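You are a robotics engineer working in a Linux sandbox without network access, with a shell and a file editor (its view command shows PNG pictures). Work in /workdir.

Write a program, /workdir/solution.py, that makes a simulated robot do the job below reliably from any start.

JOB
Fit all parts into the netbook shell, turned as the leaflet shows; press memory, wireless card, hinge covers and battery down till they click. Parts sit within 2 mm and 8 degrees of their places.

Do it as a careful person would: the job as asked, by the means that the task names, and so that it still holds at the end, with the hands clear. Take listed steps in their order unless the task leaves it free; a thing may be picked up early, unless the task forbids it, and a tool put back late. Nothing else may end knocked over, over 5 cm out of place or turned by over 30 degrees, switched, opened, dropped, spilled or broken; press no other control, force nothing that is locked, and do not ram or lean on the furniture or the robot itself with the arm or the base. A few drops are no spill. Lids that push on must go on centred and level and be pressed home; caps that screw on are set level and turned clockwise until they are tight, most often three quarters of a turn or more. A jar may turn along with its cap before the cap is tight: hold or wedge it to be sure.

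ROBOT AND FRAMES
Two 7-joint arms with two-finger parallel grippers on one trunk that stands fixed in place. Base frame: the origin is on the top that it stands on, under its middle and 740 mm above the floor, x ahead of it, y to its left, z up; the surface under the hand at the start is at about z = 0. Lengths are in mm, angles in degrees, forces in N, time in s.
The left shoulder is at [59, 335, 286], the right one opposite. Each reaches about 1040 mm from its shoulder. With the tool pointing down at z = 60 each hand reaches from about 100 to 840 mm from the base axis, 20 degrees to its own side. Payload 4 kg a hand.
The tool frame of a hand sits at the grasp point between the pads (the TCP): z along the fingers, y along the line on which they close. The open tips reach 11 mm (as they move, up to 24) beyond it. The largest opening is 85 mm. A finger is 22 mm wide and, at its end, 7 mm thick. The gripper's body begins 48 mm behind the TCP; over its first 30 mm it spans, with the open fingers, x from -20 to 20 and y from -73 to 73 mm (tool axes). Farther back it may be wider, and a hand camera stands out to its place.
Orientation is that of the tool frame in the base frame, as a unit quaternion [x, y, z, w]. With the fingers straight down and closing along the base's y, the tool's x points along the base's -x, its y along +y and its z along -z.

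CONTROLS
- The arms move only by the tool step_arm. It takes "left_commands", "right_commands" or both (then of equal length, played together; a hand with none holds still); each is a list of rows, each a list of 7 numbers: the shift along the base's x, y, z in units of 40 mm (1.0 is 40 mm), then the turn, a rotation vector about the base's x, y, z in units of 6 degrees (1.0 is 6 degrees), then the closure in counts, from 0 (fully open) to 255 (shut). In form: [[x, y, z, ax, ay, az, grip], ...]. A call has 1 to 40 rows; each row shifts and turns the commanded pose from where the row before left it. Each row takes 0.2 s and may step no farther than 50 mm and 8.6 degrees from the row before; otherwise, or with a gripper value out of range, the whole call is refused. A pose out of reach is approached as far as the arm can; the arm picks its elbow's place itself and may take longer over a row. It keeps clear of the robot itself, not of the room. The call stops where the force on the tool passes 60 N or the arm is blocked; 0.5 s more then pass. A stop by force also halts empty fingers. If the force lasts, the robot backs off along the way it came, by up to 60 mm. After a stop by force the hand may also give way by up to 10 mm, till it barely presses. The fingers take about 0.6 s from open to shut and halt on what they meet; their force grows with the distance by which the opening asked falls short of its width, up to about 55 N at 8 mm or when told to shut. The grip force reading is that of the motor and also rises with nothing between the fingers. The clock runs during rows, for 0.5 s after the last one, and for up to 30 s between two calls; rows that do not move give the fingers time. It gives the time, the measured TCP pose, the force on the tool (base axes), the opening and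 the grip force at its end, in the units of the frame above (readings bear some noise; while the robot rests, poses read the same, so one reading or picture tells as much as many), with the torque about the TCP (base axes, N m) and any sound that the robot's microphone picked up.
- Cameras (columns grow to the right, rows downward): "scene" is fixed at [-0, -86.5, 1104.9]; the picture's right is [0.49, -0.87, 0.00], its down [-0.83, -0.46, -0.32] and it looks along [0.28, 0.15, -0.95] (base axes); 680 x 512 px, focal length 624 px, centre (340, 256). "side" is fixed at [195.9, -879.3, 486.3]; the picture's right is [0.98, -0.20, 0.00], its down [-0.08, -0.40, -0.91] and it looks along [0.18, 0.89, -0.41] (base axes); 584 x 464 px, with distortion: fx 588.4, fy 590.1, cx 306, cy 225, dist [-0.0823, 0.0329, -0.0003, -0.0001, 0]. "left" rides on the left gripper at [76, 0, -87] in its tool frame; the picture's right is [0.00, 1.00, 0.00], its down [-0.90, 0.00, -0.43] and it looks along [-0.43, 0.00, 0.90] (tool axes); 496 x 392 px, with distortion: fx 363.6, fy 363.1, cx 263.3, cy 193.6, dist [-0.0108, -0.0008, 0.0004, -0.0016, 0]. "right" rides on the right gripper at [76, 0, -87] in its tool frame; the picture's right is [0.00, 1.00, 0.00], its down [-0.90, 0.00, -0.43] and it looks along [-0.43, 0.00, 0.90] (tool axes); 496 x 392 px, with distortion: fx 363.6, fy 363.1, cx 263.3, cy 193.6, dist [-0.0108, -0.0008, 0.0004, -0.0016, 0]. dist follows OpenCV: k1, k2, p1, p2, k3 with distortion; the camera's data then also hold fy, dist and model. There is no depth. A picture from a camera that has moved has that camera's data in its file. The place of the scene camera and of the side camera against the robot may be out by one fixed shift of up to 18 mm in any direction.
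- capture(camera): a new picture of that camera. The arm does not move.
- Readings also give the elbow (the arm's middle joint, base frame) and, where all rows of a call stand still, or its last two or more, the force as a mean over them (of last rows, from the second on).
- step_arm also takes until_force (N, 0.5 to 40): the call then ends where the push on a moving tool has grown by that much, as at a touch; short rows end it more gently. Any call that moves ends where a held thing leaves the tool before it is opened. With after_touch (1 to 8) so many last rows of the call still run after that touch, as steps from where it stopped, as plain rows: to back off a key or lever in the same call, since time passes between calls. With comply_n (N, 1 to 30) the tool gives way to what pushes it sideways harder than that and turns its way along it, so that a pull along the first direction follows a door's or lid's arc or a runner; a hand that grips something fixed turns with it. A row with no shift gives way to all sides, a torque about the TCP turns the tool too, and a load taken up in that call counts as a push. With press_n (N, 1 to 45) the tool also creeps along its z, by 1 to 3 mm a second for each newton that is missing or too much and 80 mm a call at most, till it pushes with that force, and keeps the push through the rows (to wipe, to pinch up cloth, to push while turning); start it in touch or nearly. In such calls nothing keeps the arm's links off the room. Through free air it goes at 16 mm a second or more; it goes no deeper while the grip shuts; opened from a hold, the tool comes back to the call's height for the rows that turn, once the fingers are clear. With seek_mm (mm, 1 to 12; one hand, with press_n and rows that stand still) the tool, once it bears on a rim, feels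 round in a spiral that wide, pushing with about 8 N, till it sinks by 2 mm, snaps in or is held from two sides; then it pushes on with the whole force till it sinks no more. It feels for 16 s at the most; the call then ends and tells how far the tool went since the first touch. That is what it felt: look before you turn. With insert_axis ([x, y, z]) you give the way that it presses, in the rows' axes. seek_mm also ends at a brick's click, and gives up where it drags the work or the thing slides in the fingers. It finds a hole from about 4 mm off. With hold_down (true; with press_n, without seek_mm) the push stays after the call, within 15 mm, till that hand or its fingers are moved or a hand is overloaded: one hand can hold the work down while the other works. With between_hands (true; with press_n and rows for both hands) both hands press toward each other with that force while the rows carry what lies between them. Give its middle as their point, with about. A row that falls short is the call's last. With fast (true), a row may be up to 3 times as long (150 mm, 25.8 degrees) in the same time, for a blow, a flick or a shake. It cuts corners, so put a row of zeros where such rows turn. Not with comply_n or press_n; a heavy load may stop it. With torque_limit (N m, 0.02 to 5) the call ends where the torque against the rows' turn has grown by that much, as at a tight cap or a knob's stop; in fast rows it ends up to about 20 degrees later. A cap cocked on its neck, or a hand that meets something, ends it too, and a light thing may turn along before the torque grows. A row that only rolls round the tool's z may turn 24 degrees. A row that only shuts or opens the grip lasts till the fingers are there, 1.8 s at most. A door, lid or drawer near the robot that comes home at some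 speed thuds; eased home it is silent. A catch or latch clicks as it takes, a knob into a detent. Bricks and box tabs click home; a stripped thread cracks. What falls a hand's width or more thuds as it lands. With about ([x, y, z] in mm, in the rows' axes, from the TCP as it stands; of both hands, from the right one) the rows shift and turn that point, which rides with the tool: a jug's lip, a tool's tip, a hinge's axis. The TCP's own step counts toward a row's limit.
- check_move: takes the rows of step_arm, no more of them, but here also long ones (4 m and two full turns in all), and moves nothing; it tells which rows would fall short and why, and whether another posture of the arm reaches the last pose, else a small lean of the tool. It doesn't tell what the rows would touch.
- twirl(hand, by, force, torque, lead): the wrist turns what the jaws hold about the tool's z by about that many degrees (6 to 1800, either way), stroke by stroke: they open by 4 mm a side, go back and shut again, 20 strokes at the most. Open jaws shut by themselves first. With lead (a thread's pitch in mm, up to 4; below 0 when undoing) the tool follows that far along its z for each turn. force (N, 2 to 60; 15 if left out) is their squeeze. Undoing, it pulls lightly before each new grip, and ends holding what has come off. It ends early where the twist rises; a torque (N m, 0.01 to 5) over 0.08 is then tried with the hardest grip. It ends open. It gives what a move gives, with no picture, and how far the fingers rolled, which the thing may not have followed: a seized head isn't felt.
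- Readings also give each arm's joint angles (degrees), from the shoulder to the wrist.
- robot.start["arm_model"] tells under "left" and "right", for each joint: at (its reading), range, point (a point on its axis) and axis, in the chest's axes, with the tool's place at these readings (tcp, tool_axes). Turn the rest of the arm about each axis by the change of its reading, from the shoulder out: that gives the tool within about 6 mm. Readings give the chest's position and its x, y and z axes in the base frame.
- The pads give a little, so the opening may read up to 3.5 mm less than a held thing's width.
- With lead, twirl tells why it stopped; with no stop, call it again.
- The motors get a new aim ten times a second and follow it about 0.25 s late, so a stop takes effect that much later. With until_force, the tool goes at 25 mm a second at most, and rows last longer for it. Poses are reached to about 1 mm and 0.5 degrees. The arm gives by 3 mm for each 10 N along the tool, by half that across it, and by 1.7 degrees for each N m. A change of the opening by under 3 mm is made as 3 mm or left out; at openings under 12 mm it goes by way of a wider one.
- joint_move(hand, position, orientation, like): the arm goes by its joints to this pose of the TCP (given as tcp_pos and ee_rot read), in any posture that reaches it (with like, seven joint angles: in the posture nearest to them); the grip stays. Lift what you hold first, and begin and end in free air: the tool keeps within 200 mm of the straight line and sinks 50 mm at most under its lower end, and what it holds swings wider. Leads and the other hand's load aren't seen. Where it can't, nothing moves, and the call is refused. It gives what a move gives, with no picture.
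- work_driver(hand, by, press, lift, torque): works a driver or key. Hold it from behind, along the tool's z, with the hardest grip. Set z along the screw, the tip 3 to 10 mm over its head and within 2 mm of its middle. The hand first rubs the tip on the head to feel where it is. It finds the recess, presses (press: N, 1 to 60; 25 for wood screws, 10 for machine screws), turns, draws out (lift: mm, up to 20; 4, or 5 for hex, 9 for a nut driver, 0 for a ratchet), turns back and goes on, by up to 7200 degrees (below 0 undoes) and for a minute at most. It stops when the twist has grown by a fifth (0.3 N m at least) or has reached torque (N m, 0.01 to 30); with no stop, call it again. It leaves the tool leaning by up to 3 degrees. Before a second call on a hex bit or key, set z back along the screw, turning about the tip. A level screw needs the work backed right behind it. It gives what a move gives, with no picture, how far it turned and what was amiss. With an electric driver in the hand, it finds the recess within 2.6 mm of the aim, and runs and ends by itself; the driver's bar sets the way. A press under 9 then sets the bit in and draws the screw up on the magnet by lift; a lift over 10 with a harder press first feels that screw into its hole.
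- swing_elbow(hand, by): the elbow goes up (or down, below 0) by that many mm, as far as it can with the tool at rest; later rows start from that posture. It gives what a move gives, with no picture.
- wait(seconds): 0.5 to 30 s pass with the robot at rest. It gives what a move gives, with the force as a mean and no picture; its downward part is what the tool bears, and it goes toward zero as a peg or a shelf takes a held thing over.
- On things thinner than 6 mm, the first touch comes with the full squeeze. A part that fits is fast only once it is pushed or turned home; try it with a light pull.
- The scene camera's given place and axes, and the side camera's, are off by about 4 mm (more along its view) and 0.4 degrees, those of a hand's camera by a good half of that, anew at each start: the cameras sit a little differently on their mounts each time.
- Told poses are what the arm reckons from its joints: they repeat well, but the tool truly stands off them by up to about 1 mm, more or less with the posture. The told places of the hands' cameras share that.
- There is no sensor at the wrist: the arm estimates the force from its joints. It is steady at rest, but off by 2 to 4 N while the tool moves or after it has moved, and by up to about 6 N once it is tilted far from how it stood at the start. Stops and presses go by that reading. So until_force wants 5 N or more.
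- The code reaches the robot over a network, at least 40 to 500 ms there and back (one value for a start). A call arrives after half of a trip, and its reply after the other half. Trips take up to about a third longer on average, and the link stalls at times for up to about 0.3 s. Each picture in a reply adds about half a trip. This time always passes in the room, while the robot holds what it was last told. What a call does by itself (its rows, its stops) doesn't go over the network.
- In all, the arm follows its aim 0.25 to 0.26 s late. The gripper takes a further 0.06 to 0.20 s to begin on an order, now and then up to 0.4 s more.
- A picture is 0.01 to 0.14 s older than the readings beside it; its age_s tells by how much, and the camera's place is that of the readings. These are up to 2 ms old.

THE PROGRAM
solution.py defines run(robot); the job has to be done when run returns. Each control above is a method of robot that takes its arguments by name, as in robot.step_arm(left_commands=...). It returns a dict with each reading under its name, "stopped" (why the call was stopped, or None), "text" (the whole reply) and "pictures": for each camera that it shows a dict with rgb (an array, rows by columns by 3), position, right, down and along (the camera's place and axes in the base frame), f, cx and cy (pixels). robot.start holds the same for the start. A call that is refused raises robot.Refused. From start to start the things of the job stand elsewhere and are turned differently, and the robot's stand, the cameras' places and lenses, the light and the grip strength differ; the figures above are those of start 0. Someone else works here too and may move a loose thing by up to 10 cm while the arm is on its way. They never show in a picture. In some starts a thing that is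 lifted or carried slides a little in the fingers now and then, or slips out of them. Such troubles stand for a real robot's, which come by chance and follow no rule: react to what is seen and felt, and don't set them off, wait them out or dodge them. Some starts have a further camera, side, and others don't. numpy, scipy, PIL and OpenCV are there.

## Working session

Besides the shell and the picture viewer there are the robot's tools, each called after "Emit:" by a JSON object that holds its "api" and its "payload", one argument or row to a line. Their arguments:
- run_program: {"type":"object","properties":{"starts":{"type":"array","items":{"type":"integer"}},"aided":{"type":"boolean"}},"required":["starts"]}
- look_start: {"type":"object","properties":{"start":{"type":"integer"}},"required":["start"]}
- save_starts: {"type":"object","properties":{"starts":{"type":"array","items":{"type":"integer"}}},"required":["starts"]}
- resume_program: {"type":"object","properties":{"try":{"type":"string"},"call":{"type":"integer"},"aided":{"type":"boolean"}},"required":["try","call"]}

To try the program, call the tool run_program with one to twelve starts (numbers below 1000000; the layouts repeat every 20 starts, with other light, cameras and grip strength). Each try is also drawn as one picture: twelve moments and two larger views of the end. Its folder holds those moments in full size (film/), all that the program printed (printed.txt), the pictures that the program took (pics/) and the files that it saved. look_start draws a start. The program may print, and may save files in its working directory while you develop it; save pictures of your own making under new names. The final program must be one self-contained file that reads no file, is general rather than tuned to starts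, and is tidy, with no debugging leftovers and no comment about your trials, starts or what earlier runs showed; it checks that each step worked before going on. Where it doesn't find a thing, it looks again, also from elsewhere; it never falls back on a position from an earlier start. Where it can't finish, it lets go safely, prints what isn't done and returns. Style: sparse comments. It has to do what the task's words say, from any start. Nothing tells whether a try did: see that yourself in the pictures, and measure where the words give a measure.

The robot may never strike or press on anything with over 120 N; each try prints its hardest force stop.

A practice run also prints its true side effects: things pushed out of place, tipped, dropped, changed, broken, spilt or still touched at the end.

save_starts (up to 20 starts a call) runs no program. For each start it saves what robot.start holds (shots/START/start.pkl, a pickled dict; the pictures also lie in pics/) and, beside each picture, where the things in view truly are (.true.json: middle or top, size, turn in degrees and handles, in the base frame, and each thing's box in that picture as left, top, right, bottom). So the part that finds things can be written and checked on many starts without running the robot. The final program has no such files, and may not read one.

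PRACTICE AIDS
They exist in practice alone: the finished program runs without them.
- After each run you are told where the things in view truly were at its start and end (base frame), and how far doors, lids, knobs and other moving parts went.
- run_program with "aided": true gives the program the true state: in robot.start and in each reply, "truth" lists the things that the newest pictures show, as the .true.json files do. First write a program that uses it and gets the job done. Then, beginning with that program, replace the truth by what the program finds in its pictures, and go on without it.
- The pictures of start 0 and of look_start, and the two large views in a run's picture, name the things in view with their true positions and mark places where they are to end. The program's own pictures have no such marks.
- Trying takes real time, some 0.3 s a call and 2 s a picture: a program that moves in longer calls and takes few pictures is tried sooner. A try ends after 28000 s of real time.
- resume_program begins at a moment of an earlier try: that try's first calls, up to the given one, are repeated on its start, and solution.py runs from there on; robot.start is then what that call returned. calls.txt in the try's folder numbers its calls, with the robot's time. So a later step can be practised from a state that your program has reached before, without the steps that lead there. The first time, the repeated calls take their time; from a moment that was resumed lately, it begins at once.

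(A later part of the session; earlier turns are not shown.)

```bash
cd /workdir && cat src/c_models.py src/j_scout.py
```

```text
FLOOR = 3.0
MAT_THICKNESS = 8.0
CLICK_TRAVEL = 1.1


def rounded(w, d, r):
    arcs = [np.radians(90 * k + np.linspace(0, 90, 5)) for k in range(4)]
    return np.vstack([c + r * np.c_[np.cos(a), np.sin(a)]
                      for c, a in zip(np.roll(oblong(0, 0, w - 2 * r, d - 2 * r), 2, 0), arcs)])


def ring(stuff, inner, outer, z0, z1):
    return [prism(stuff, np.array([inner[k - 1], outer[k - 1], outer[k], inner[k]]), z0, z1) for k in range(len(inner))]


def wall(stuff, a, b, z0, z1):
    """A 2 mm wall to the right of the line from a to b, bevelled toward that line."""
    a, b = np.array(a, float), np.array(b, float)
    out = unit([b[1] - a[1], a[0] - b[0]])
    foot, top = (np.array([a + t * out, a + 2 * out, b + 2 * out, b + t * out]) for t in (0, 1.85))
    return stack(stuff, (foot, z0), (foot, z1 - 1.1), (top, z1))


def pocket(x, y, w, d):
    corners = oblong(x, y, w + 0.75, d + 0.75)
    ways = unit(corners - np.roll(corners, 1, 0))
    return [wall('grey', corners[k - 1] - 2 * ways[k], corners[k] + 2 * ways[k], FLOOR, FLOOR + 3.5) for k in range(4)]


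def socket(x, y, w, d, arm):
    w, d = w / 2 + 0.38, d / 2 + 0.38
    lines = np.array([[[w, -d - 2], [w, d + 2]], [[w + 2, d], [w - arm, d]], [[w - arm, -d], [w + 2, -d]]])
    return [wall('black', *(side * line + [x, y]), 2, 6.5) for side in (-1, 1) for line in lines]


def peg(stuff, x, y, z0, z1):
    return stack(stuff, (circle(x, y, 3.7, 10), z0), (circle(x, y, 3.7, 10), z1 - 2.4), (circle(x, y, 0.8, 10), z1))


def holes(places, z, diameter, collar=0):
    return ([mark('gold', circle(x, y, collar), z) for x, y in places if collar]
            + [mark('hole', circle(x, y, diameter, 12), z, 2) for x, y in places])


def shell_solids():
    """x runs to the right in the leaflet, y to the back, z up from the mat."""
    inner = rounded(260, 178, 6)
    solids = [prism('white', inner, 0, FLOOR)] + ring('white', inner, rounded(266.3, 184.3, 9.15), 0, 10)
    for place in ((0, 63, 186, 44), (52, 9, 45, 45), (55, -64, 54, 39), (-50, -72, 36, 24),
                  (-114, -71, 20, 28), (114, -71, 20, 28), (117, 20, 18, 14)):
        solids += pocket(*place)
    solids += [peg('grey', x, -64, FLOOR, 13) for x in (19, 91)]
    solids += [peg('grey', x, y, FLOOR, 11) for x in (-114, 114) for y in (50, 74)]
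    for x, y in ((87, -15), (87, -33), (-37, 26), (9, -10), (-115, 26)):
        solids += [peg('grey', x, y, FLOOR, 12), prism('grey', circle(x, y, 9), FLOOR, 5.5)]
    return solids + [prism('grey', circle(x, y, 7.1), FLOOR, 5.5) for x, y in ((117, -24), (-115, -44), (-33, -44))]


def board_solids():
    holder = circle(-32, -24, 25.1)
    return ([box('green', 0, 0, 140, 86, 0, 2), box('label', -22, 17, 24, 24, 2, 3.2),
             box('metal', -62, -4, 16, 26, 2, 14), box('metal', -62, -25, 16, 17, 2, 15),
             box('black', 24, -24, 50.2, 16.2, 2, 4), box('black', 46, 22, 22.1, 16.1, 2, 4),
             box('black', 18, 12, 12, 12, 2, 2.5), prism('metal', circle(-32, -24, 19.4, 20), 2, 3.3),
             peg('hole', -45, 17, 2, 11.5), peg('hole', 1, 17, 2, 11.5)]
            + [wall('black', holder[k - 1], holder[k], 2, 5) for k in range(len(holder))]
            + socket(24, -24, 67.7, 30, 16.2) + socket(46, 22, 30, 27, 5.4)
            + holes([(-62, 34), (16, 34), (62, -2)], 2, 4.5, 9.3))


def rounded_box(stuff, w, d, h, r):
    ways = unit(list(itertools.product((0, 1), repeat=3))[1:])
    corner = np.array([w, d, h]) / 2 - r + r * ways
    return Solid(np.vstack([corner * signs for signs in itertools.product((-1, 1), repeat=3)]) + UP * h / 2, stuff)


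def tapered(stuff, w, d, z0, z1, z2, inset):
    return stack(stuff, (oblong(0, 0, w, d), z0), (oblong(0, 0, w, d), z1), (oblong(0, 0, w - 2 * inset, d - 2 * inset), z2))


def tip_reach(width):
    """How far the finger tips reach beyond the TCP at this opening."""
    return math.sqrt(57.5 ** 2 - (width / 2 - 5.5) ** 2) - 33


def pad_solids(width):
    tip, a = tip_reach(width), np.radians(np.linspace(0, 90, 5))
    side = np.vstack([[11, tip - 37.4], np.c_[6.3 + 4.7 * np.cos(a), tip - 4.7 + 4.7 * np.sin(a)]])
    side = np.vstack([side, side * [-1, 1]])
    return [Solid([[x, s * (width / 2 + y), z] for x, z in side for y in span], stuff)
            for s in (-1, 1) for stuff, span in (('black', (0.1, 1.6)), ('grey', (1.6, 6.7)))]


@functools.lru_cache(maxsize=None)
def fingers(width):
    """A hull of both fingers at this opening (whole mm), in the tool's frame."""
    tip = tip_reach(width)
    levels = ((22, 7, tip), (22, 7, tip - 13), (28, 30, tip - 49), (40, 34, tip - 75))
    return Model([stack('black', *[(oblong(0, s * (width + thick) / 2, wide, thick), z) for wide, thick, z in pair])
                  for s in (-1, 1) for pair in zip(levels, levels[1:])], 9)


WRIST = Model([box('black', 0, 0, 44, 160, -80, -42), prism('black', circle(0, 0, 92, 12), -260, -66),
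               prism('black', circle(0, 0, 130, 12), -360, -260), box('black', 66, 0, 72, 96, -125, -69),
               box('black', -54, 0, 28, 60, -118, -72), box('black', 57, 0, 56, 96, -185, -145)], 14)


class Grip:
    """A pair of opposite faces: their middle, the axis between them, and their extent (across, along the axis, up)."""

    def __init__(self, middle, axis, size, cost=0.0):
        self.middle, self.axis, self.size, self.cost = np.array(middle, float), np.array(axis, float), size, cost


def grip_x(x, y, w, d, z0, z1, cost=0.0):
    return Grip((x, y, (z0 + z1) / 2), (1, 0, 0), (d, w, z1 - z0), cost)


def grip_y(x, y, w, d, z0, z1, cost=0.0):
    return Grip((x, y, (z0 + z1) / 2), (0, 1, 0), (w, d, z1 - z0), cost)


def grips_box(x, y, w, d, z0, z1, cost=0.0):
    return [grip_x(x, y, w, d, z0, z1, cost), grip_y(x, y, w, d, z0, z1, cost)]


def grips_block(w, d, h):
    return grips_box(0, 0, w, d, 0, h) + [Grip((0, 0, h / 2), (0, 0, 1), (w, h, d))]


def grips_round(diameter, h):
    return ([Grip((0, 0, h / 2), rz(a)[:, 0], (2, diameter, h)) for a in range(0, 180, 15)]
            + [Grip((0, 0, h / 2), UP, (0.7 * diameter, h, 0.7 * diameter))])


class Sign:
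    """A dark patch in a lighter surround, on the face whose frame is given; plain faces have less contrast than least."""

    def __init__(self, face, dark, light, least=0.3):
        self.normal, self.least = face[:3, 2], least
        self.dark, self.light = (apply(face, np.c_[points, np.zeros(len(points))]) for points in (dark, light))


class Kind:
    """A sort of thing. turns: in how many turns about z it is alike (0: in all); flips: alike upside down;
    rests: which of its directions may point up besides z; signs: what tells a block's faces apart."""

    def __init__(self, name, solids, grips=(), turns=1, flips=False, rests=(), signs=(), spacing=1.6):
        self.name, self.model, self.grips, self.signs = name, Model(solids, spacing), grips, signs
        self.turns, self.flips, self.rests = turns, flips, unit([UP, *rests])
        self.flip = frame(turn([180, 0, 0]), 2 * self.model.middle)
        self.stuff = np.bincount(self.model.skin_stuffs).argmax()

    def twins(self):
        """The moves after which a block fills nearly the same room, one for each side that its top may face."""
        size, middle = self.model.size, self.model.middle
        turns = [turn(v) for v in ([0, 0, 0], [180, 0, 0], [90, 0, 0], [-90, 0, 0], [0, 90, 0], [0, -90, 0])]
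        return [frame(R, middle - R @ middle) for R in turns if np.abs(np.abs(R @ size) - size).max() < 1.3]

    def alike(self):
        """The moves after which it looks the same."""
        moves = [flat(0, 0, 0, 360 * k / (self.turns or 24)) for k in range(self.turns or 24)]
        return moves + [T @ self.flip for T in moves if self.flips]

    def apart(self, A, B):
        """How far its corners lie apart in two poses."""
        corners = np.array(list(itertools.product(*zip(self.model.low, self.model.high))))
        return min(np.linalg.norm(apply(A @ T, corners) - apply(B, corners), axis=1).max() for T in self.alike())

    def resting(self, up):
        """If this direction of it points up: on which of its rests it comes to lie, and through what angle it falls."""
        ups = np.array([rz(360 * k / (self.turns or 24)) @ up for k in range(self.turns or 24)])
        if self.flips:
            ups[:, 2] = np.abs(ups[:, 2])
        nearness = (ups @ self.rests.T).max(0)
        return self.rests[nearness.argmax()], math.degrees(math.acos(min(1.0, nearness.max())))


ANY_FACE = ((1, 0, 0), (0, 1, 0), (0, 0, -1))
INLET_ENDS = [frame(np.array([[0, 0, s], [s, 0, 0], [0, 1, 0]]), (9 * s, 0, 10)) for s in (-1, 1)]

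SHELL = Kind('shell', shell_solids(), spacing=2.2)
SPEAKER = Kind('speaker', [box('black', 0, 0, 20, 28, 0, 14.4), mark('metal', circle(0, 0, 16, 20), 14.4),
                           mark('black', circle(0, 0, 13, 20), 14.4, 2)], grips_block(20, 28, 14.4), 2, rests=ANY_FACE,
               signs=[Sign(flat(0, 0, 14.4), circle(0, 0, 9), circle(0, 0, 14.5))])
READER = Kind('card reader', [box('yellow', 0, 0, 36.1, 24.1, 0, 10.3), mark('black', oblong(0, 0, 27, 3), 10.3)],
              grips_block(36, 24, 10.3), 2, rests=ANY_FACE,
              signs=[Sign(flat(0, 0, 10.3), oblong(0, 0, 16, 0.5), oblong(0, 0, 16, 12))])
DRIVE = Kind('flash drive', [box('metal', 0, 0, 54, 39, 0, 10), mark('label', oblong(0, 0, 42, 30), 10),
                             mark('orange', oblong(0, 10.5, 42, 9), 10, 2)], grips_box(0, 0, 54, 39, 0, 10), spacing=2)
PORT = Kind('port board', [box('green', 0, 0, 44, 34, 0, 1.8), box('metal', 13, 0, 16, 28, 1.8, 12)]
            + holes([(-15, -9), (-15, 9)], 1.8, 5.2, 9.3), grips_box(13, 0, 16, 28, 1.8, 12))
INLET = Kind('charging inlet', [box('purple', 0, 0, 18, 14, 0, 14.4)]
             + [mark('black', circle(0, 0, 5, 12), 0).moved(T) for T in INLET_ENDS], grips_block(18, 14, 14.4), 2,
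             rests=ANY_FACE, signs=[Sign(T, circle(0, 0, 1.5), circle(0, 0, 7.5)) for T in INLET_ENDS], spacing=1.2)
BUFFER = Kind('drive buffer', [prism('red', circle(0, 0, 11, 20), 0, 13)] + holes([(0, 0)], 13, 4.4),
              grips_round(11, 13), 0, flips=True, rests=[(1, 0, 0)], spacing=1.2)
BOARD = Kind('main board', board_solids(), [grip_y(-3, -24, 18, 34.8, 2, 6.5), grip_y(51, -24, 18, 34.8, 2, 6.5, 4),
                                            grip_x(46, 22, 34.8, 31.8, 2, 6.5, 4), grip_x(-62, -4, 16, 26, 2, 14, 4)],
             spacing=2.2)
# The coin's side mirrors what is round it, so only the rim of its top is looked for.
COIN = Kind('coin cell', [Solid(prism('metal', circle(0, 0, 24, 24), 0, 5).points, 'metal', True)], grips_round(24, 5), 0)
WIRELESS = Kind('wireless card', [box('red', 0, 0, 30, 27, 0, 1.6), mark('gold', oblong(0, -11.7, 26, 3.6), 1.6),
                                  box('metal', 0, 2, 20, 15, 1.6, 3.9)], grips_box(0, 0, 30, 27, 0, 3.6))
MEMORY = Kind('memory module', [box('blue', 0, 0, 67.6, 30, 0, 1.7), mark('gold', oblong(0, -13, 62, 3.6), 1.7)]
              + [box('black', x, 3, 11, 13, 1.7, 3.6) for x in (-24, -8, 8, 24)], [grip_y(0, 0, 67.6, 30, -1.2, 3.6)])
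FAN = Kind('fan', [box('black', 0, 0, 45, 45, 0, 10.6), mark('hole', circle(0, 0, 40.6, 24), 10.6),
                   mark('black', circle(0, 0, 17), 10.6, 2), mark('metal', circle(0, 0, 13.6), 10.6, 3)],
           grips_box(0, 0, 45, 45, 0, 10.6), 4, spacing=2)
SINK = Kind('heat sink', [box('copper', 0, 0, 34.4, 34, 0, 12), box('copper', 0, 0, 58, 12, 0, 1.6)]
            + holes([(-23, 0), (23, 0)], 1.6, 5), grips_box(0, 0, 34.4, 34, 0, 12), 2)
HINGE = Kind('hinge', [box('metal', 0, 0, 24, 36, 0, 2), tapered('metal', 14, 10, 2, 15, 18, 2)]
             + holes([(0, -12), (0, 12)], 2, 5.2), grips_box(0, 0, 14, 10, 2, 15), 2,
             rests=[(0.91, 0, -0.41), (0, 0.72, -0.7)], spacing=1.4)
COVER = Kind('hinge cover', [rounded_box('black', 19.2, 15.2, 18, 2)], grips_block(19, 15, 18), 2, rests=ANY_FACE,
             signs=[Sign(frame(turn([180, 0, 0])), oblong(0, 0, 9, 5), rounded(16.8, 12.8, 4), 0.6)], spacing=1.2)
BATTERY = Kind('battery', [box('black', 0, 0, 186, 44, 0, 19), mark('label', oblong(0, 0, 90.4, 30.4), 19),
                           mark('print', oblong(28, 0, 24, 16), 19, 2)],
               [grip_y(x, 0, 30, 44, 0, 19, abs(x) / 10) for x in (0, 25, -25, 50, -50)], spacing=2.5)
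STRIP = Kind('foam strip', [box('grey', 0, 0, 60, 8, 0, 7)], turns=2)
PAD = Kind('foam pad', [box('grey', 0, 0, 20, 24, 0, 7)], turns=2)
MAT = Kind('mat', [box('mat', 0, 0, 700, 310, 0, MAT_THICKNESS)], turns=2, spacing=3)
CLICKING = MEMORY, WIRELESS, COVER, BATTERY
LEAFLET = Model([stack('label', (oblong(0, 1, 423, 2), 0), (oblong(0, 138, 423, 2), 275))], 6)


# ---------------------------------------------------------------- looking round

class Stuck(Exception):
    """The job can't go on."""


class Scout:
    """Finds out, with the cameras of both hands, where everything is."""

    def __init__(self, robot):
        self.hands = [Hand(robot, side) for side in ('left', 'right')]
        self.bench = Bench([(hand.shoulder, 47, 700) for hand in self.hands] + STAND_POSTS)
        for hand, other in zip(self.hands, self.hands[::-1]):
            hand.bench, hand.other = self.bench, other
        self.shell = Seat(SHELL, None, 0, 0, 0, 0)
        self.seats = leaflet_seats(self.shell)

    def use(self, hand):
        hand.other.park()
        return hand

    def glance(self, point, distance, seen=(), side=None, goal=None):
        """A picture of point by the hand that has it easiest, and would go on to goal most easily."""
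        efforts = {}
        for hand in self.hands:
            spans = [norm(p + UP * hand.wrist - hand.shoulder) for p in (point, goal) if p is not None]
            efforts[hand] = (next(hand.viewpoints(point, distance, seen, side), [math.inf])[0] + 2 * hand.parked
                             + sum(max(0, span - 640) + max(0, 340 - span) for span in spans) / 30)
        for hand in sorted(self.hands, key=efforts.get):
            view = self.use(hand).glance(point, distance, seen, side) if efforts[hand] < math.inf else None
            if view:
                return view
        return None

    def find_shell(self):
        views = []
        for inward in (20, 70, -30, 110):
            tag('first')
            views += filter(None, [hand.peek(inward) for hand in self.hands])
            fit = fit_shell(guess_shell(self.bench, views), views)
            note('guess', fit.score, fit.pose[:3, 3], yaw_of(fit.pose))
            if fit.score > 0.3:
                self.bench.place_wall(fit.pose)
                tag('over')
                view = self.glance(fit.pose[:3, 3], 420, side=UP)
                if view:
                    views.append(view)
                    fit = fit_shell(guess_shell(self.bench, [view]), [view])
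                    note('over', fit.score, fit.pose[:3, 3], yaw_of(fit.pose))
                    if fit.score > 0.42:
                        return fit.pose, views
        raise Stuck('the shell is not to be seen')

    def sweep(self, columns=(-330, -110, 110, 330), rows=(-250, -60, 120), distance=420):
        """Pictures from above of a grid of places round the shell."""
        places = apply(self.shell.thing.pose, [[x, y, 0] for x in columns for y in rows])
        views = []
        tag('survey')
        for hand in sorted(self.hands, key=lambda hand: hand.parked):
            own = [p for p in places if hand is min(self.hands, key=lambda arm: abs(norm((p - arm.shoulder)[:2]) - 400))]
            while own:
                own.sort(key=lambda p: -norm(p - hand.pose[:3, 3]))
                views.append(self.use(hand).glance(own.pop(), distance, side=UP))
        return [view for view in views if view]

    def adjust(self, views):
        """Brings the pictures in line with what is known of their cameras by now."""
        for hand in self.hands:
            own = [view for view in views if view.side == hand.side]
            hand.gain = white_balance(own)
            for view in own:
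                view.adjust(hand.mount, hand.gain)

    def chart(self, views):
        bench = self.bench
        ramp = leaflet_ramp(bench, views, self.shell.thing.pose)
        bench.hull = np.maximum(bench.barred, np.where(ramp > 0, ramp, carved(bench, views, worktops=ramp.any())))

    def chart_near(self, thing, views):
        """Renews the map of low unknown things round thing."""
        bench, ground = self.bench, self.bench.ground(self.bench.grid)
        near = np.linalg.norm(bench.grid - thing.middle[:2], axis=-1) < thing.kind.model.radius + 40
        near &= ndimage.maximum_filter(bench.hull, 5) < bench.table + 45
        near &= sum(view.open.take(view.find(np.dstack([bench.grid, ground]))) for view in views) >= 2
        bench.hull = np.where(near, np.minimum(carved(bench, views, 300), ground + 20), bench.hull)

    def survey(self):
        bench = self.bench
        pose, views = self.find_shell()
        shell = self.shell.thing = Thing(SHELL, pose)
        bench.things = [shell]
        views += self.sweep()
        self.adjust(views)
        mat = Thing(MAT, find_mat(bench, views, pose))
        bench.things.append(mat)
        self.chart(views)
        for hand in sorted(self.hands, key=lambda hand: hand.parked):
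            seen = []
            tag('calib')
            for _ in range(4):
                seen += filter(None, [self.use(hand).glance(shell.middle, 290, seen)])
            if seen:
                hand.mount, shell.pose = calibrate(seen, shell.pose)
            views += seen
        bench.table = shell.pose[2, 3] - MAT_THICKNESS
        self.adjust(views)
        mat.pose = find_mat(bench, views, shell.pose)
        detect(bench, [seat.kind for seat in self.seats] + [STRIP, STRIP, PAD], views)
        self.chart(views)

    def missing(self):
        """The kinds of the parts that are neither seated nor known to lie anywhere."""
        wanted = collections.Counter(seat.kind for seat in self.seats if not seat.thing)
        return list((wanted - collections.Counter(thing.kind for thing in self.bench.loose())).elements())

    def views_of(self, point, distance, count, goal=None):
        views = []
        for _ in range(count):
            views += filter(None, [self.glance(point, distance, views, goal=goal)])
        return views

    def refit(self, thing, views, spreads, slack, pose=None, prior=None):
        pose = thing.pose if pose is None else pose
        screens = self.bench.screens(thing.kind, pose, thing, [thing.seat.on.thing] if thing.seat else [])
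        return fit_edges(thing.kind.model, pose, views, spreads, slack, screens, prior)

    def touch_up(self, thing, views):
        """Refits a loose thing that is about where it is thought to be, keeping its tilt; returns the score."""
        fit = self.refit(thing, views, (3, 1.5, 1), stiffness_in(thing.pose, thing.middle, (1.2, 1.2, 1, 0.2, 0.2, 2)))
        note('touch up ' + thing.kind.name, fit, thing.pose)
        if fit.score > 0.35:
            thing.pose = fit.pose
        return fit.score

    def study(self, thing, views):
        """The best account of a loose thing in these pictures, be it as another part of the same colour."""
        bench = self.bench
        bench.things.remove(thing)
        for view in views:
            view.account(bench.things)
        found = sightings(bench, thing.kind, thing.middle, 4, views, 10, [thing.pose])[:1]
        if found[0].quality < 1.1:
            for kind in dict.fromkeys(seat.kind for seat in self.seats if not seat.thing):
                if kind is not thing.kind and kind.stuff == thing.kind.stuff:
                    found += [rival for rival in sightings(bench, kind, thing.middle, 5, views, 10)[:1] if rival.quality > 0.9]
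        bench.things.append(thing)
        return max(found, key=lambda sighting: sighting.merit)

    def orient(self, thing, views):
        """Looks at a block's sides until its signs show which way up it is."""
        kind, least = thing.kind, thing.kind.signs[0].least
        poses = [thing.pose @ T for T in kind.twins()]
        sides = [(T, T[:3, :3] @ sign.normal) for T in poses for sign in kind.signs]
        for T, side in sorted(sides, key=lambda pair: -pair[1][2])[:4]:
            plain = all((contrast(kind, pose, views) or 0) < least for pose in poses)
            if plain and side[2] > -0.45 and contrast(kind, T, views) is None:
                views += filter(None, [self.glance(thing.middle, thing.range, side=side)])
        contrasts = [contrast(kind, T, views) for T in poses]
        note('signs', contrasts)
        scores = [least - 0.01 * (1 - T[2, 2]) if value is None else value for T, value in zip(poses, contrasts)]
        thing.pose = poses[np.argmax(scores)]
        self.touch_up(thing, views)

    def inspect(self, thing, goal=None):
        """Looks at a loose thing from close by and returns the pictures; if it is gone, looks round for it instead."""
        bench = self.bench
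        tag('inspect ' + thing.kind.name)
        views = self.views_of(thing.middle, thing.range, 3, goal)
        best = self.study(thing, views) if views else None
        note('study', thing.kind.name, len(views), best and (best.kind.name, best.middle, round(tilt_of(best.pose)), 'c%.2f e%.2f q%.2f' % (best.colours, best.edges, best.quality)))
        if not best or (best.quality < 0.75 and best.edges < 0.55):
            bench.things.remove(thing)
            bench.mistaken.append((thing.kind, thing.middle))
            tag('near')
            detect(bench, self.missing(), self.views_of(thing.middle, 320, 3))
            return []
        thing.kind, thing.pose, thing.studied = best.kind, best.pose, True
        if thing.kind.signs:
            self.orient(thing, views)
        for other in bench.loose():
            if other is not thing and norm(other.middle - thing.middle) < other.kind.model.radius + thing.kind.model.radius + 25:
                self.touch_up(other, views)
        self.chart_near(thing, views)
        return views

    def search(self, kind):
        """Looks for a part that is missing: among its look-alikes, then everywhere, then everywhere more closely."""
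        bench = self.bench
        note('SEARCH', kind.name)
        for thing in bench.loose():
            if kind in self.missing() and thing.kind.stuff == kind.stuff and not thing.studied:
                self.inspect(thing)
        for grid in ((), (range(-400, 401, 160), (-320, -170, -20, 130), 280)):
            if kind in self.missing():
                views = self.sweep(*grid)
                detect(bench, self.missing(), views)
                if kind in self.missing():
                    for thing in bench.loose():
                        bench.things.remove(thing)
                    detect(bench, self.missing(), views)
```

```bash
cd /workdir && cat src/f_bench.py src/g_arm.py | head -c 29500
```

```text
# ---------------------------------------------------------------- what stands on the bench

UNSEEN = 285.0


class Thing:
    def __init__(self, kind, pose):
        self.kind, self.pose = kind, pose
        self.seat = None
        self.studied = False

    @property
    def range(self):
        """From how far it is best looked at."""
        return 150 + self.kind.model.radius

    @property
    def middle(self):
        return apply(self.pose, self.kind.model.middle)

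    def cloud(self):
        return apply(self.pose, self.kind.model.seen_from_above(self.pose))


class Seat:
    """A part's place: on which thing, where in its frame, and how high the walls or pegs round it stand."""

    def __init__(self, kind, on, x, y, z, rim):
        self.kind, self.on, self.place, self.rim = kind, on, flat(x, y, z), rim
        self.thing = None
        self.clicked = False

    def poses(self):
        return [self.on.thing.pose @ self.place @ T for T in self.kind.alike()]

    def nearest(self, T):
        """The pose in this seat that is turned most like T."""
        best = max(self.poses(), key=lambda S: np.trace(S[:3, :3].T @ T[:3, :3]))
        best = raised(best, CLICK_TRAVEL * (self.kind in CLICKING and not self.clicked))
        return best if self.kind.turns else best @ flat(0, 0, 0, yaw_of(inv(best) @ T))

    def takes(self, T):
        """Whether a part in this pose lies in this seat."""
        off = twist_between(*(pose @ frame(None, self.kind.model.middle) for pose in (self.nearest(T), T)))
        return norm(off[:2]) < 1.3 and abs(off[2]) < 1.4 and norm(off[3:]) < 1.5 + 60 / self.kind.model.radius


def leaflet_seats(shell):
    """The places in the order in which the leaflet fills them."""
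    board = Seat(BOARD, shell, -53, -8, 5.7, 6.5)
    hinges = [Seat(HINGE, shell, x, 62, 3.5, 7.5) for x in (-114, 114)]
    return [Seat(SPEAKER, shell, -114, -71, 3.5, 3), Seat(SPEAKER, shell, 114, -71, 3.5, 3),
            Seat(READER, shell, -50, -72, 3.6, 3), Seat(DRIVE, shell, 55, -64, 3.4, 3.1),
            Seat(PORT, shell, 102, -24, 5.8, 6.2), Seat(INLET, shell, 117, 20, 3.4, 3.1),
            Seat(BUFFER, shell, 19, -64, 3.1, 10), Seat(BUFFER, shell, 91, -64, 3.1, 10),
            board,
            Seat(COIN, board, -32, -24, 3.1, 1.9), Seat(WIRELESS, board, 46, 22, 4.3, 1.5), Seat(MEMORY, board, 24, -24, 4.4, 1.5),
            Seat(FAN, shell, 52, 9, 3.4, 3.1), Seat(SINK, board, -22, 17, 3.4, 8.1),
            *hinges, *[Seat(COVER, hinge, 0, 0, 2.6, 14.5) for hinge in hinges],
            Seat(BATTERY, shell, 0, 63, 4.2, 2)]


class Bench:
    """The known things, and a map of how high anything else may stand."""

    CELL = 5.0
    CORNER = np.array([-500.0, -1200.0])
    SHAPE = (360, 480)

    def __init__(self, posts):
        self.things = []
        self.mistaken = []
        self.table = 0.0
        self.rng = np.random.default_rng(0)
        self.grid = self.CORNER + self.CELL * (np.moveaxis(np.indices(self.SHAPE), 0, -1) + 0.5)
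        self.posts = np.zeros(self.SHAPE)
        for middle, radius, height in posts:
            self.posts[np.linalg.norm(self.grid - middle[:2], axis=-1) < radius] = height
        self.uneven = np.zeros(self.SHAPE, bool)
        self.barred = self.posts
        self.hull = np.maximum(self.posts, UNSEEN)

    def place_wall(self, shell):
        """Keeps the arms away from whatever stands behind the leaflet."""
        behind = (self.grid - shell[:2, 3]) @ shell[:2, 1] * np.sign(shell[:2, 1] @ shell[:2, 3]) - 345
        self.barred = np.maximum(self.posts, np.where(behind > 0, UNSEEN + 12 * behind, 0))
        self.hull = np.maximum(self.barred, UNSEEN)

    def loose(self):
        return [thing for thing in self.things if thing.kind.grips and not thing.seat]

    def cells(self, points):
        ij = np.clip((points[..., :2] - self.CORNER) // self.CELL, 0, np.array(self.SHAPE) - 1).astype(int)
        return ij[..., 0], ij[..., 1]

    def screens(self, kind, pose, itself=None, below=()):
        """What may hide a thing's edges, each with the distance behind an edge within which it spoils that edge."""
        def listed(view):
            found, eye = own_fingers(view), view.camera[:3, 3]
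            for other in self.things:
                a, b = apply(pose, kind.model.middle) - eye, other.middle - eye
                if (other is not itself and other.kind is not MAT
                        and norm(unit(a) - unit(b)) < kind.model.radius / norm(a) + other.kind.model.radius / norm(b)):
                    found.append((other.kind.model, other.pose, -0.5 if other in below or other.kind is SHELL else 2.0))
            return found
        return listed

    def ground(self, points):
        """The height of the table or the mat under these points."""
        heights = np.full(points.shape[:-1], self.table)
        for mat in (thing.pose for thing in self.things if thing.kind is MAT):
            heights[(np.abs((points[..., :2] - mat[:2, 3]) @ mat[:2, :2]) < MAT.model.high[:2]).all(-1)] += MAT_THICKNESS
        return heights

    def gap_under(self, kind, pose):
        points = apply(pose, kind.model.edge_points)
        return (points[:, 2] - self.ground(points)).min()

    def heights(self, without=None):
        heights = np.maximum(self.hull, self.table)
        for thing in self.things:
            if thing is not without:
                points = thing.cloud()
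                np.maximum.at(heights, self.cells(points), points[:, 2])
        return ndimage.grey_dilation(heights, 3)

    def headroom(self, heights, poses, points):
        """Per pose: how far these points of the hand stay above everything."""
        poses = np.array(poses)
        p = points @ poses[:, :3, :3].transpose(0, 2, 1) + poses[:, None, :3, 3]
        return (p[..., 2] - heights[self.cells(p)]).min(1)

    def cloud(self, middle, reach, without=None):
        """Points on everything near middle, the table included."""
        steps = np.arange(-reach, reach, 3.0)
        ground = np.stack(np.meshgrid(middle[0] + steps, middle[1] + steps, [0.0]), -1).reshape(-1, 3)
        ground[:, 2] = np.maximum(self.hull[self.cells(ground)], self.table)
        points = np.vstack([ground] + [t.cloud() for t in self.things if t is not without
                                       and norm(t.middle - middle) < 1.5 * reach + t.kind.model.radius])
        return points[(np.abs(points[:, :2] - middle[:2]) < reach).all(1)]


# ---------------------------------------------------------------- the arms

CRUISE = 44.0
CAMERA_STAND = np.array([[0.28 * (105 - z), 0, z, 25] for z in range(105, 800, 40)] + [[0, 0, z, 110] for z in (800, 950)])
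STAND_POSTS = [((0, 0), 48, 125), ((-60, 0), 60, 400)] + [((x, y), 16, 110) for x in (45, 62) for y in (-13, 13)]
HAND_BALLS = np.array([[0, 0, -40, 75], [66, 0, -110, 60], [0, 0, -150, 55], [0, 0, -205, 55], [0, 0, -260, 55]])
SHARES = np.linspace(0, 1, 9)[1:, None]
Posture = collections.namedtuple('Posture', 'span bearing aside bend winding elbow wrist')


class Slipped(Exception):
    """The held thing has left the fingers."""


def tool_turn(yaw, pitch=0.0):
    """Fingers down, turned by yaw; pitch leans the tool so that its camera looks more nearly straight down."""
    return rz(yaw) @ turn([0, pitch, 0]) @ DOWN


def yaw_and_lean(T):
    R = T[:3, :3] @ DOWN
    yaw = yaw_of(R)
    return yaw, turn_of(R @ rz(-yaw))


def lean_of(T):
    return 180 - tilt_of(T)


def backed(T, distance):
    return shifted(T, -distance * T[:3, 2])


def link_balls(shoulder, elbow, wrist):
    """Balls, as rows of middle and radius, that fill the upper arm and the forearm."""
    return np.c_[np.vstack([shoulder + SHARES * (elbow - shoulder), elbow + SHARES * (wrist - elbow)]), np.full(16, 52)]


def gap_between(a, b):
    return (np.linalg.norm(a[:, None, :3] - b[:, :3], axis=2) - a[:, 3:] - b[:, 3]).min()


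class Chain:
    """An arm's joints. The robot follows a pose with the least motion of them, and so does this model."""

    def __init__(self, start, side):
        model = start['arm_model'][side]
        chest = frame(np.array(start['chest axes']).T, start['chest position'])
        self.points, self.axes = apply(chest, model['point']), unit(model['axis']) @ chest[:3, :3].T
        self.tool = chest @ frame(Rotation.from_matrix(np.array(model['tool_axes']).T).as_matrix(), model['tcp'])
        self.zero, self.limits = np.array(model['at'], float), np.array(model['range'], float)
        self.limits += [[5, -5], [3, -3], [5, -5], [8, -1], [35, -35], [0, -2], [4, -4]]
        self.limits[5, 0] = 10

    def place(self, joints):
        """A point on each joint's axis, that axis, and the tool's pose."""
        R, p, points, axes = np.eye(3), np.zeros(3), [], []
        for point, axis, angle in zip(self.points, self.axes, joints - self.zero):
            points.append(R @ point + p)
            axes.append(R @ axis)
            R = R @ turn(angle * axis)
            p = points[-1] - R @ point
        return np.array(points), np.array(axes), frame(R, p) @ self.tool

    def follow(self, joints, T):
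        for _ in range(2):
            points, axes, tool = self.place(joints)
            J = np.vstack([np.cross(axes, tool[:3, 3] - points).T / 300, axes.T])
            error = np.r_[(T - tool)[:3, 3] / 300, cv2.Rodrigues(T[:3, :3] @ tool[:3, :3].T)[0].ravel()]
            joints = joints + np.degrees(J.T @ np.linalg.solve(J @ J.T + 1e-4 * np.eye(6), error))
        return joints

    def balls(self, joints):
        points, _, tool = self.place(joints)
        return np.vstack([link_balls(*points[1::2]), np.c_[apply(tool, HAND_BALLS[:, :3]), HAND_BALLS[:, 3]]])

    def margins(self, joints, others):
        """What is left to each joint's ends, to the camera stand and to the other arm's balls."""
        balls = self.balls(joints)
        return np.r_[joints - self.limits[:, 0], self.limits[:, 1] - joints,
                     gap_between(balls, CAMERA_STAND) / 3, (gap_between(balls, others) - 25) / 3]


class Arm:
    """Moves one arm. goal is the commanded pose, pose the measured one."""

    def __init__(self, robot, side):
        self.robot, self.side = robot, side
        self.chain = Chain(robot.start, side)
        self.shoulder, elbow, wrist = self.chain.points[1::2]
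        self.upper, self.fore = norm(elbow - self.shoulder), norm(wrist - elbow)
        self.wrist = norm(self.chain.tool[:3, 3] - wrist)
        self.outward = 1 if side == 'left' else -1
        self.other = None
        self.mount, self.gain = MOUNT, 1.0
        self.counts = 0
        self.offset = np.zeros(3)
        self.heard = ''
        self.read(robot.start)
        self.goal = self.pose

    def read(self, reply):
        R = Rotation.from_quat(reply[self.side + '_ee_rot']).as_matrix()
        self.pose = frame(R, reply[self.side + '_tcp_pos'] + self.offset)
        self.force = np.array(reply[self.side + '_force'], float)
        self.width = float(reply[self.side + '_grip_width'])
        self.squeeze = float(reply[self.side + '_finger_force'])
        self.joints = np.array(reply[self.side + '_joint angles'], float)
        self.elbow = np.array(reply[self.side + '_elbow'], float)
        self.heard += reply.get('text', '')

    def posture(self, T):
        """With the elbow up: the span from shoulder to wrist, its bearing, the last three joints' angles, and the elbow."""
        v = T[:3, 3] - self.wrist * T[:3, 2] - self.shoulder
        span, bearing = norm(v), math.atan2(v[1], v[0])
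        d = min(max(span, 150.0), self.upper + self.fore - 1)
        slope = math.asin(v[2] / span) - math.acos((self.fore ** 2 + d ** 2 - self.upper ** 2) / (2 * self.fore * d))
        cb, sb, cs, ss = math.cos(bearing), math.sin(bearing), math.cos(slope), math.sin(slope)
        forearm = np.array([[-ss * cb, -ss * sb, cs], [sb, -cb, 0], [cs * cb, cs * sb, ss]])
        M = forearm @ T[:3, :3]
        aside = math.degrees(math.atan2(-M[1, 2], -M[0, 2]))
        return Posture(span, math.degrees(bearing), aside, tilt_of(M), wrap(aside - yaw_of(M)),
                       self.shoulder + v - self.fore * forearm[2], self.shoulder + v)

    def strain(self, T):
        """0 for a comfortable pose, infinite for one out of reach."""
        p = self.posture(T)
        if not (252 < p.span < self.upper + self.fore - 12 and 15 < p.bend < 112 and abs(p.aside) < 115
                and abs(p.winding) < 163 and abs(p.bearing) < 140
                and gap_between(link_balls(self.shoulder, p.elbow, p.wrist), CAMERA_STAND) > 10):
            return math.inf
        return (max(0, p.span - 640) + max(0, 330 - p.span) + max(0, abs(p.winding) - 115) + 3 * max(0, 28 - p.bend)
                + max(0, abs(p.aside) - 70)) / 30

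    def path(self, A, B, winding, step):
        """Poses from A to B, swinging round the shoulder and turning the way that the last joint allows."""
        (yaw_a, lean_a), (yaw_b, lean_b) = yaw_and_lean(A), yaw_and_lean(B)
        first, last = self.posture(A), self.posture(B)
        begin, end = winding + wrap(first.winding - winding), last.winding
        if abs(wrap(yaw_b - yaw_a)) < 15 and abs(wrap(end - begin)) < 25:
            end = begin + wrap(end - begin)
        change = (end - last.aside + last.bearing) - (begin - first.aside + first.bearing)
        change += wrap(yaw_b - yaw_a - change)
        a, b = A[:3, 3], B[:3, 3]
        za, zb = (complex(*(p - self.shoulder)[:2]) for p in (a, b))
        sweep = np.angle(zb) - np.angle(za)
        swing = math.degrees(sweep) if abs(sweep) >= 0.3 else 0.0
        lean_b = rz(-swing) @ lean_b
        length = norm([sweep * max(abs(za), abs(zb)), abs(zb) - abs(za), (b - a)[2]]) if swing else norm(b - a)
        angle = abs(change) + norm(lean_b - lean_a) + abs(sweep) * max(norm(lean_a), norm(lean_b))
        n = max(1, math.ceil(length / step), math.ceil(angle / 8))
        poses = []
        for s in np.arange(1, n + 1) / n:
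            p = a + s * (b - a)
            if swing:
                z = (abs(za) + s * (abs(zb) - abs(za))) * np.exp(1j * (np.angle(za) + s * sweep))
                p[:2] = self.shoulder[:2] + [z.real, z.imag]
            poses.append(frame(turn(rz(s * swing) @ (lean_a + s * (lean_b - lean_a))) @ tool_turn(yaw_a + s * change), p))
        return poses, end

    def legs(self, stops, step=45.0):
        legs, last, winding = [], self.goal, -self.joints[6] * self.outward
        for stop in stops:
            leg, winding = self.path(last, stop, winding, step)
            legs.append(leg)
            last = stop
        return legs

    def rows(self, poses):
        return [[float(x) for x in np.r_[(B[:3, 3] - A[:3, 3]) / 40, turn_of(B[:3, :3] @ A[:3, :3].T) / 6]] + [self.counts]
                for A, B in zip([self.goal] + poses, poses)]

    def foresees(self, stops):
        """Whether the way through these poses leaves every margin, or makes none worse that is used up already."""
        joints, others = self.joints, self.other.chain.balls(self.other.joints)[4:]
        least = np.minimum(0, self.chain.margins(joints, others) - 2)
        for T in sum(self.legs(stops), []):
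            joints = self.chain.follow(joints, T)
            if (self.chain.margins(joints, others) < least).any():
                return False
        return True

    def can(self, stops):
        """Asks the robot whether it could go through these poses."""
        legs = self.legs(stops)
        for stride in (1, 2, 3, 5, 8):
            poses = [T for leg in legs for T in leg[::-stride][::-1]]
            if len(poses) <= 40:
                break
        try:
            reply = self.robot.check_move(**{self.side + '_commands': self.rows(poses)})
        except self.robot.Refused:
            return False
        return 'fall short' not in reply['text']

    def send(self, rows, **options):
        reply = self.robot.step_arm(**{self.side + '_commands': rows}, **options)
        self.read(reply)
        return reply['stopped']

    def still(self, n):
        return [[0.0] * 6 + [self.counts]] * n

    def move(self, *stops, rest=1, step=45.0, **options):
        """Goes through these poses, halting briefly at each; tells whether nothing stopped it."""
        poses = [T for leg in self.legs(stops, step) for T in leg + leg[-1:] * (len(leg) > 1)]
        rows = self.rows(poses) + self.still(rest)
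        for k in range(0, len(rows), 40):
            if self.send(rows[k:k + 40], **options):
                self.goal = self.pose
                return False
        self.goal = stops[-1]
        return True

    def command_for(self, T):
        """The command that brings the tool to T, if it stands off its command as it does now."""
        return frame(T[:3, :3] @ self.pose[:3, :3].T @ self.goal[:3, :3], T[:3, 3] + self.goal[:3, 3] - self.pose[:3, 3])

    def home_in(self, T, share=1.0):
        """Comes to T always from the same side, so that the joints' friction leaves the same error each time."""
        T = self.command_for(nudged(self.pose, share * twist_between(self.pose, T)))
        above = backed(T, 5)
        return self.move(nudged(above, [1.2, 1.2, 0, 0, 0, 0.8]), above, backed(T, 2), T, until_force=12)

    def approach(self, T, way):
        """Comes gently to T, the last bit along this way; tells whether it met nothing."""
        return self.move(self.command_for(shifted(T, -6 * way)), self.command_for(T), step=5, until_force=12)

    def feel(self, T, way, force):
        """Goes this way until it is level with T or a touch has halted it twice in one place; returns what is left to go."""
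        left = (T - self.pose)[:3, 3] @ way
        for _ in range(4):
            arrived = self.move(shifted(self.goal, left * way), step=2.5, until_force=force)
            before, left = left, (T - self.pose)[:3, 3] @ way
            if abs(left) < 0.35 or before - left < 0.6 or (arrived and left > 1):
                break
        return left

    def seek(self, force):
        """Feels round for the way down, bearing lightly on the rim."""
        self.send(self.still(3), press_n=force, seek_mm=2.5, insert_axis=[0, 0, -1])
        self.goal = self.pose

    def open_to(self, width):
        self.counts = int(np.clip(round((85.2 - width) * 3), 0, 255))

    def jaws(self, width):
        self.open_to(width)
        self.send(self.still(1))
        self.send(self.still(1))

    def raise_elbow(self):
        way = unit(self.pose[:3, 3] - self.wrist * self.pose[:3, 2] - self.shoulder)
        out = self.elbow - self.shoulder
        out -= (out @ way) * way
        top = unit(UP - way[2] * way)
        if unit(out) @ top < 0.94 and norm(out) * top[2] - out[2] > 8:
            try:
                self.read(self.robot.swing_elbow(hand=self.side, by=float(norm(out) * top[2] - out[2])))
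            except self.robot.Refused:
                pass

    def unwind(self):
        """Takes the usual posture, if the shoulder or the wrist is turned the other way round."""
        p = self.posture(self.pose)
        if max(abs(self.joints[2]), abs(self.joints[4]), abs(self.joints[0] + p.bearing * self.outward)) > 95:
            like = [-p.bearing * self.outward, 20, 0, 90, 0, p.bend, self.joints[6]]
            R = rz(-self.joints[6] * self.outward - p.winding) @ self.pose[:3, :3]
            try:
                self.read(self.robot.joint_move(hand=self.side, position=(self.pose[:3, 3] - self.offset).tolist(), like=like,
                                                orientation=Rotation.from_matrix(R).as_quat().tolist()))
                self.goal = self.pose
            except self.robot.Refused:
                pass

    def look(self):
        trunks = [[*arm.shoulder[:2], z, 48] for arm in (self, self.other) for z in range(30, 300, 30)]
        balls = np.vstack([trunks, self.chain.balls(self.joints)[:16], self.other.chain.balls(self.other.joints)])
        picture = self.robot.capture(camera=self.side)['pictures'][self.side]
        view = View(picture, self.side, self.mount, self.width, self.gain, balls)
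        self.offset = self.offset + view.tool[:3, 3] - self.pose[:3, 3]
        self.pose = view.tool
        return view


class Hand(Arm):
    """An arm that knows the bench and what it holds.
    hold is the held thing's pose in the tool's frame as last seen, and grasped that pose as it should be."""

    def __init__(self, robot, side):
        super().__init__(robot, side)
        self.bench = None
        self.held, self.hold, self.grasped = None, None, None
        self.part_width, self.grip_width = 0.0, 0.0
        self.parked = False
        self.parking = list(itertools.product((70, 90, 50, 30, 10, -10, -25), (420, 350, 300)))

    def send(self, rows, **options):
        stopped = super().send(rows, **options)
        if self.held and (self.width < self.grip_width - 3.5 or self.squeeze < 2 or 'left the tool' in (stopped or '')):
            self.goal = self.pose
            raise Slipped
        return stopped

    def low_points(self):
        points = [fingers(round(w)).cloud for w in {self.width, max(0.0, 85.2 - self.counts / 3)}]
        if self.held:
            points.append(apply(self.hold, self.held.kind.model.edge_points[::3]))
        return np.vstack(points)

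    def lifted(self, T, height=CRUISE):
        return raised(T, max(0.0, self.bench.table + height - apply(T, self.low_points())[:, 2].min()))

    def routes(self, B):
        """Ways to B as lists of stops, each with the legs on which the fingers have to be clear of everything."""
        A = self.goal
        yield [B], [0]
        first, last = self.posture(A), self.posture(B)
        bearings = (first.bearing + last.bearing) / 2, first.bearing, last.bearing, -30 * self.outward
        for height in (CRUISE, 110, 200, 330):
            a, b = self.lifted(A, height), self.lifted(B, height)
            yield [a, b, B], [1]
            for radius, bearing in itertools.product((430, 520, 360, 300), bearings):
                spot = self.shoulder * [1, 1, 0] + rz(bearing) @ [radius, 0, max(a[2, 3], b[2, 3])]
                c, d = (self.lifted(frame(tool_turn(bearing + p.winding + 180), spot), height) for p in (first, last))
                yield [a, c, d, b, B], [1, 2, 3]

    def clears(self, heights, poses, points, may_escape=False):
        """Whether these points stay clear of the room; where they aren't at first, they may only get clearer."""
        room = self.bench.headroom(heights, poses, points)
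        if may_escape or apply(poses[0], points)[:, 2].min() > UNSEEN:
            return (room >= np.minimum(2, np.maximum.accumulate(room) - 12)).all() and room[-1] > 0
        return room.min() > 4

    def travel(self, B):
        """Goes to B by a way that is clear of the room and in the arm's reach; tells whether it got there."""
        heights, low = self.bench.heights(self.held), self.low_points()
        refusals = 0
        for stops, open_legs in self.routes(B):
            legs = self.legs(stops, 20.0)
            if not (self.clears(heights, sum((legs[k] for k in open_legs), []), low)
                    and self.clears(heights, [self.goal] + sum(legs, []), WRIST.cloud, True)):
                continue
            stops = [T for T, last in zip(stops, [self.goal] + stops) if np.abs(T - last).max() > 1e-3] or [B]
            if not self.foresees(stops):
                continue
            if self.can(stops):
                self.parked = False
                if not self.move(*stops):
                    self.move(raised(self.goal, 30))
                    return False
                self.raise_elbow()
                if norm(self.pose[:3, 3] - B[:3, 3]) > 2.5:
                    self.goal = self.pose
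                return norm(self.pose[:3, 3] - B[:3, 3]) < 8
            refusals += 1
            if refusals == 12:
                break
        return False

    def viewpoints(self, point, distance, seen, side):
        """Poses that show point, best first: easy to reach, unlike the views seen, and from this side if one is given."""
        options, now = [], self.posture(self.goal).winding
        for yaw, pitch, far in itertools.product(range(0, 360, 20), (-14, 0, 20, 38), (1.0, 1.35, 1.9)):
            R = tool_turn(yaw, pitch)
            way = R @ self.mount[:3, 2]
            T = frame(R, point - far * distance * way - R @ self.mount[:3, 3])
            cost = self.strain(T) + 6 * (far - 1) + abs(pitch) / 60 + abs(self.posture(T).winding - now) / 120
            for view in seen:
                cost += 5 * max(0.0, 1 - norm(way - unit(point - view.camera[:3, 3])) / 0.62)
            if side is not None:
                cost += 10 * (1 + way @ side)
            if cost < math.inf:
                options.append((cost, T, far * distance))
        heights, low = self.bench.heights(), self.low_points()
        for cost, T, far in sorted(options, key=lambda option: option[0]):
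            sight = apply(self.mount, np.outer(np.arange(20, 30 if side is UP else far - 50, 8), UP))
            if self.bench.headroom(heights, [T], np.vstack([WRIST.cloud, low, sight]))[0] > 8:
                yield cost, T

    def glance(self, point, distance, seen=(), side=None):
        """A picture of point, or None if this hand can't get one."""
        if not self.held:
            self.open_to(85)
        for _, T in itertools.islice(self.viewpoints(point, distance, seen, side), 0, 12, 2):
            if self.travel(T):
                return self.look()
        return None

    def peek(self, inward):
        """A picture from on high that is taken without reaching out any further, for a room that isn't known yet."""
        self.open_to(85)
        self.unwind()
        out = (self.pose[:3, 3] - self.wrist * self.pose[:3, 2] - self.shoulder) * [1, 1, 0]
        wrist = self.shoulder * [1, 1, 0] + unit(out) * min(380.0, norm(out)) + UP * (390 + self.wrist)
        yaw = math.degrees(math.atan2(out[1], out[0])) - inward * self.outward
        T = backed(frame(tool_turn(yaw, 12), wrist), -self.wrist)
        return self.look() if self.foresees([T]) and self.can([T]) and self.move(T) else None

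    def park(self):
        """Out of the other arm's way: to the side if there is room, else drawn in."""
        self.open_to(85)
        for place in list(self.parking):
            if not self.parked:
                bearing, radius = place[0] * self.outward, place[1]
                T = frame(tool_turn(bearing + 180), self.shoulder * [1, 1, 0] + rz(bearing) @ [radius, 0, 345])
                self.parked = self.bench.headroom(self.bench.heights(), [T], WRIST.cloud)[0] > 10 and self.travel(T)
                if self.parked:
                    self.parking.sort(key=lambda other: other[0] != place[0])
                    self.unwind()
```

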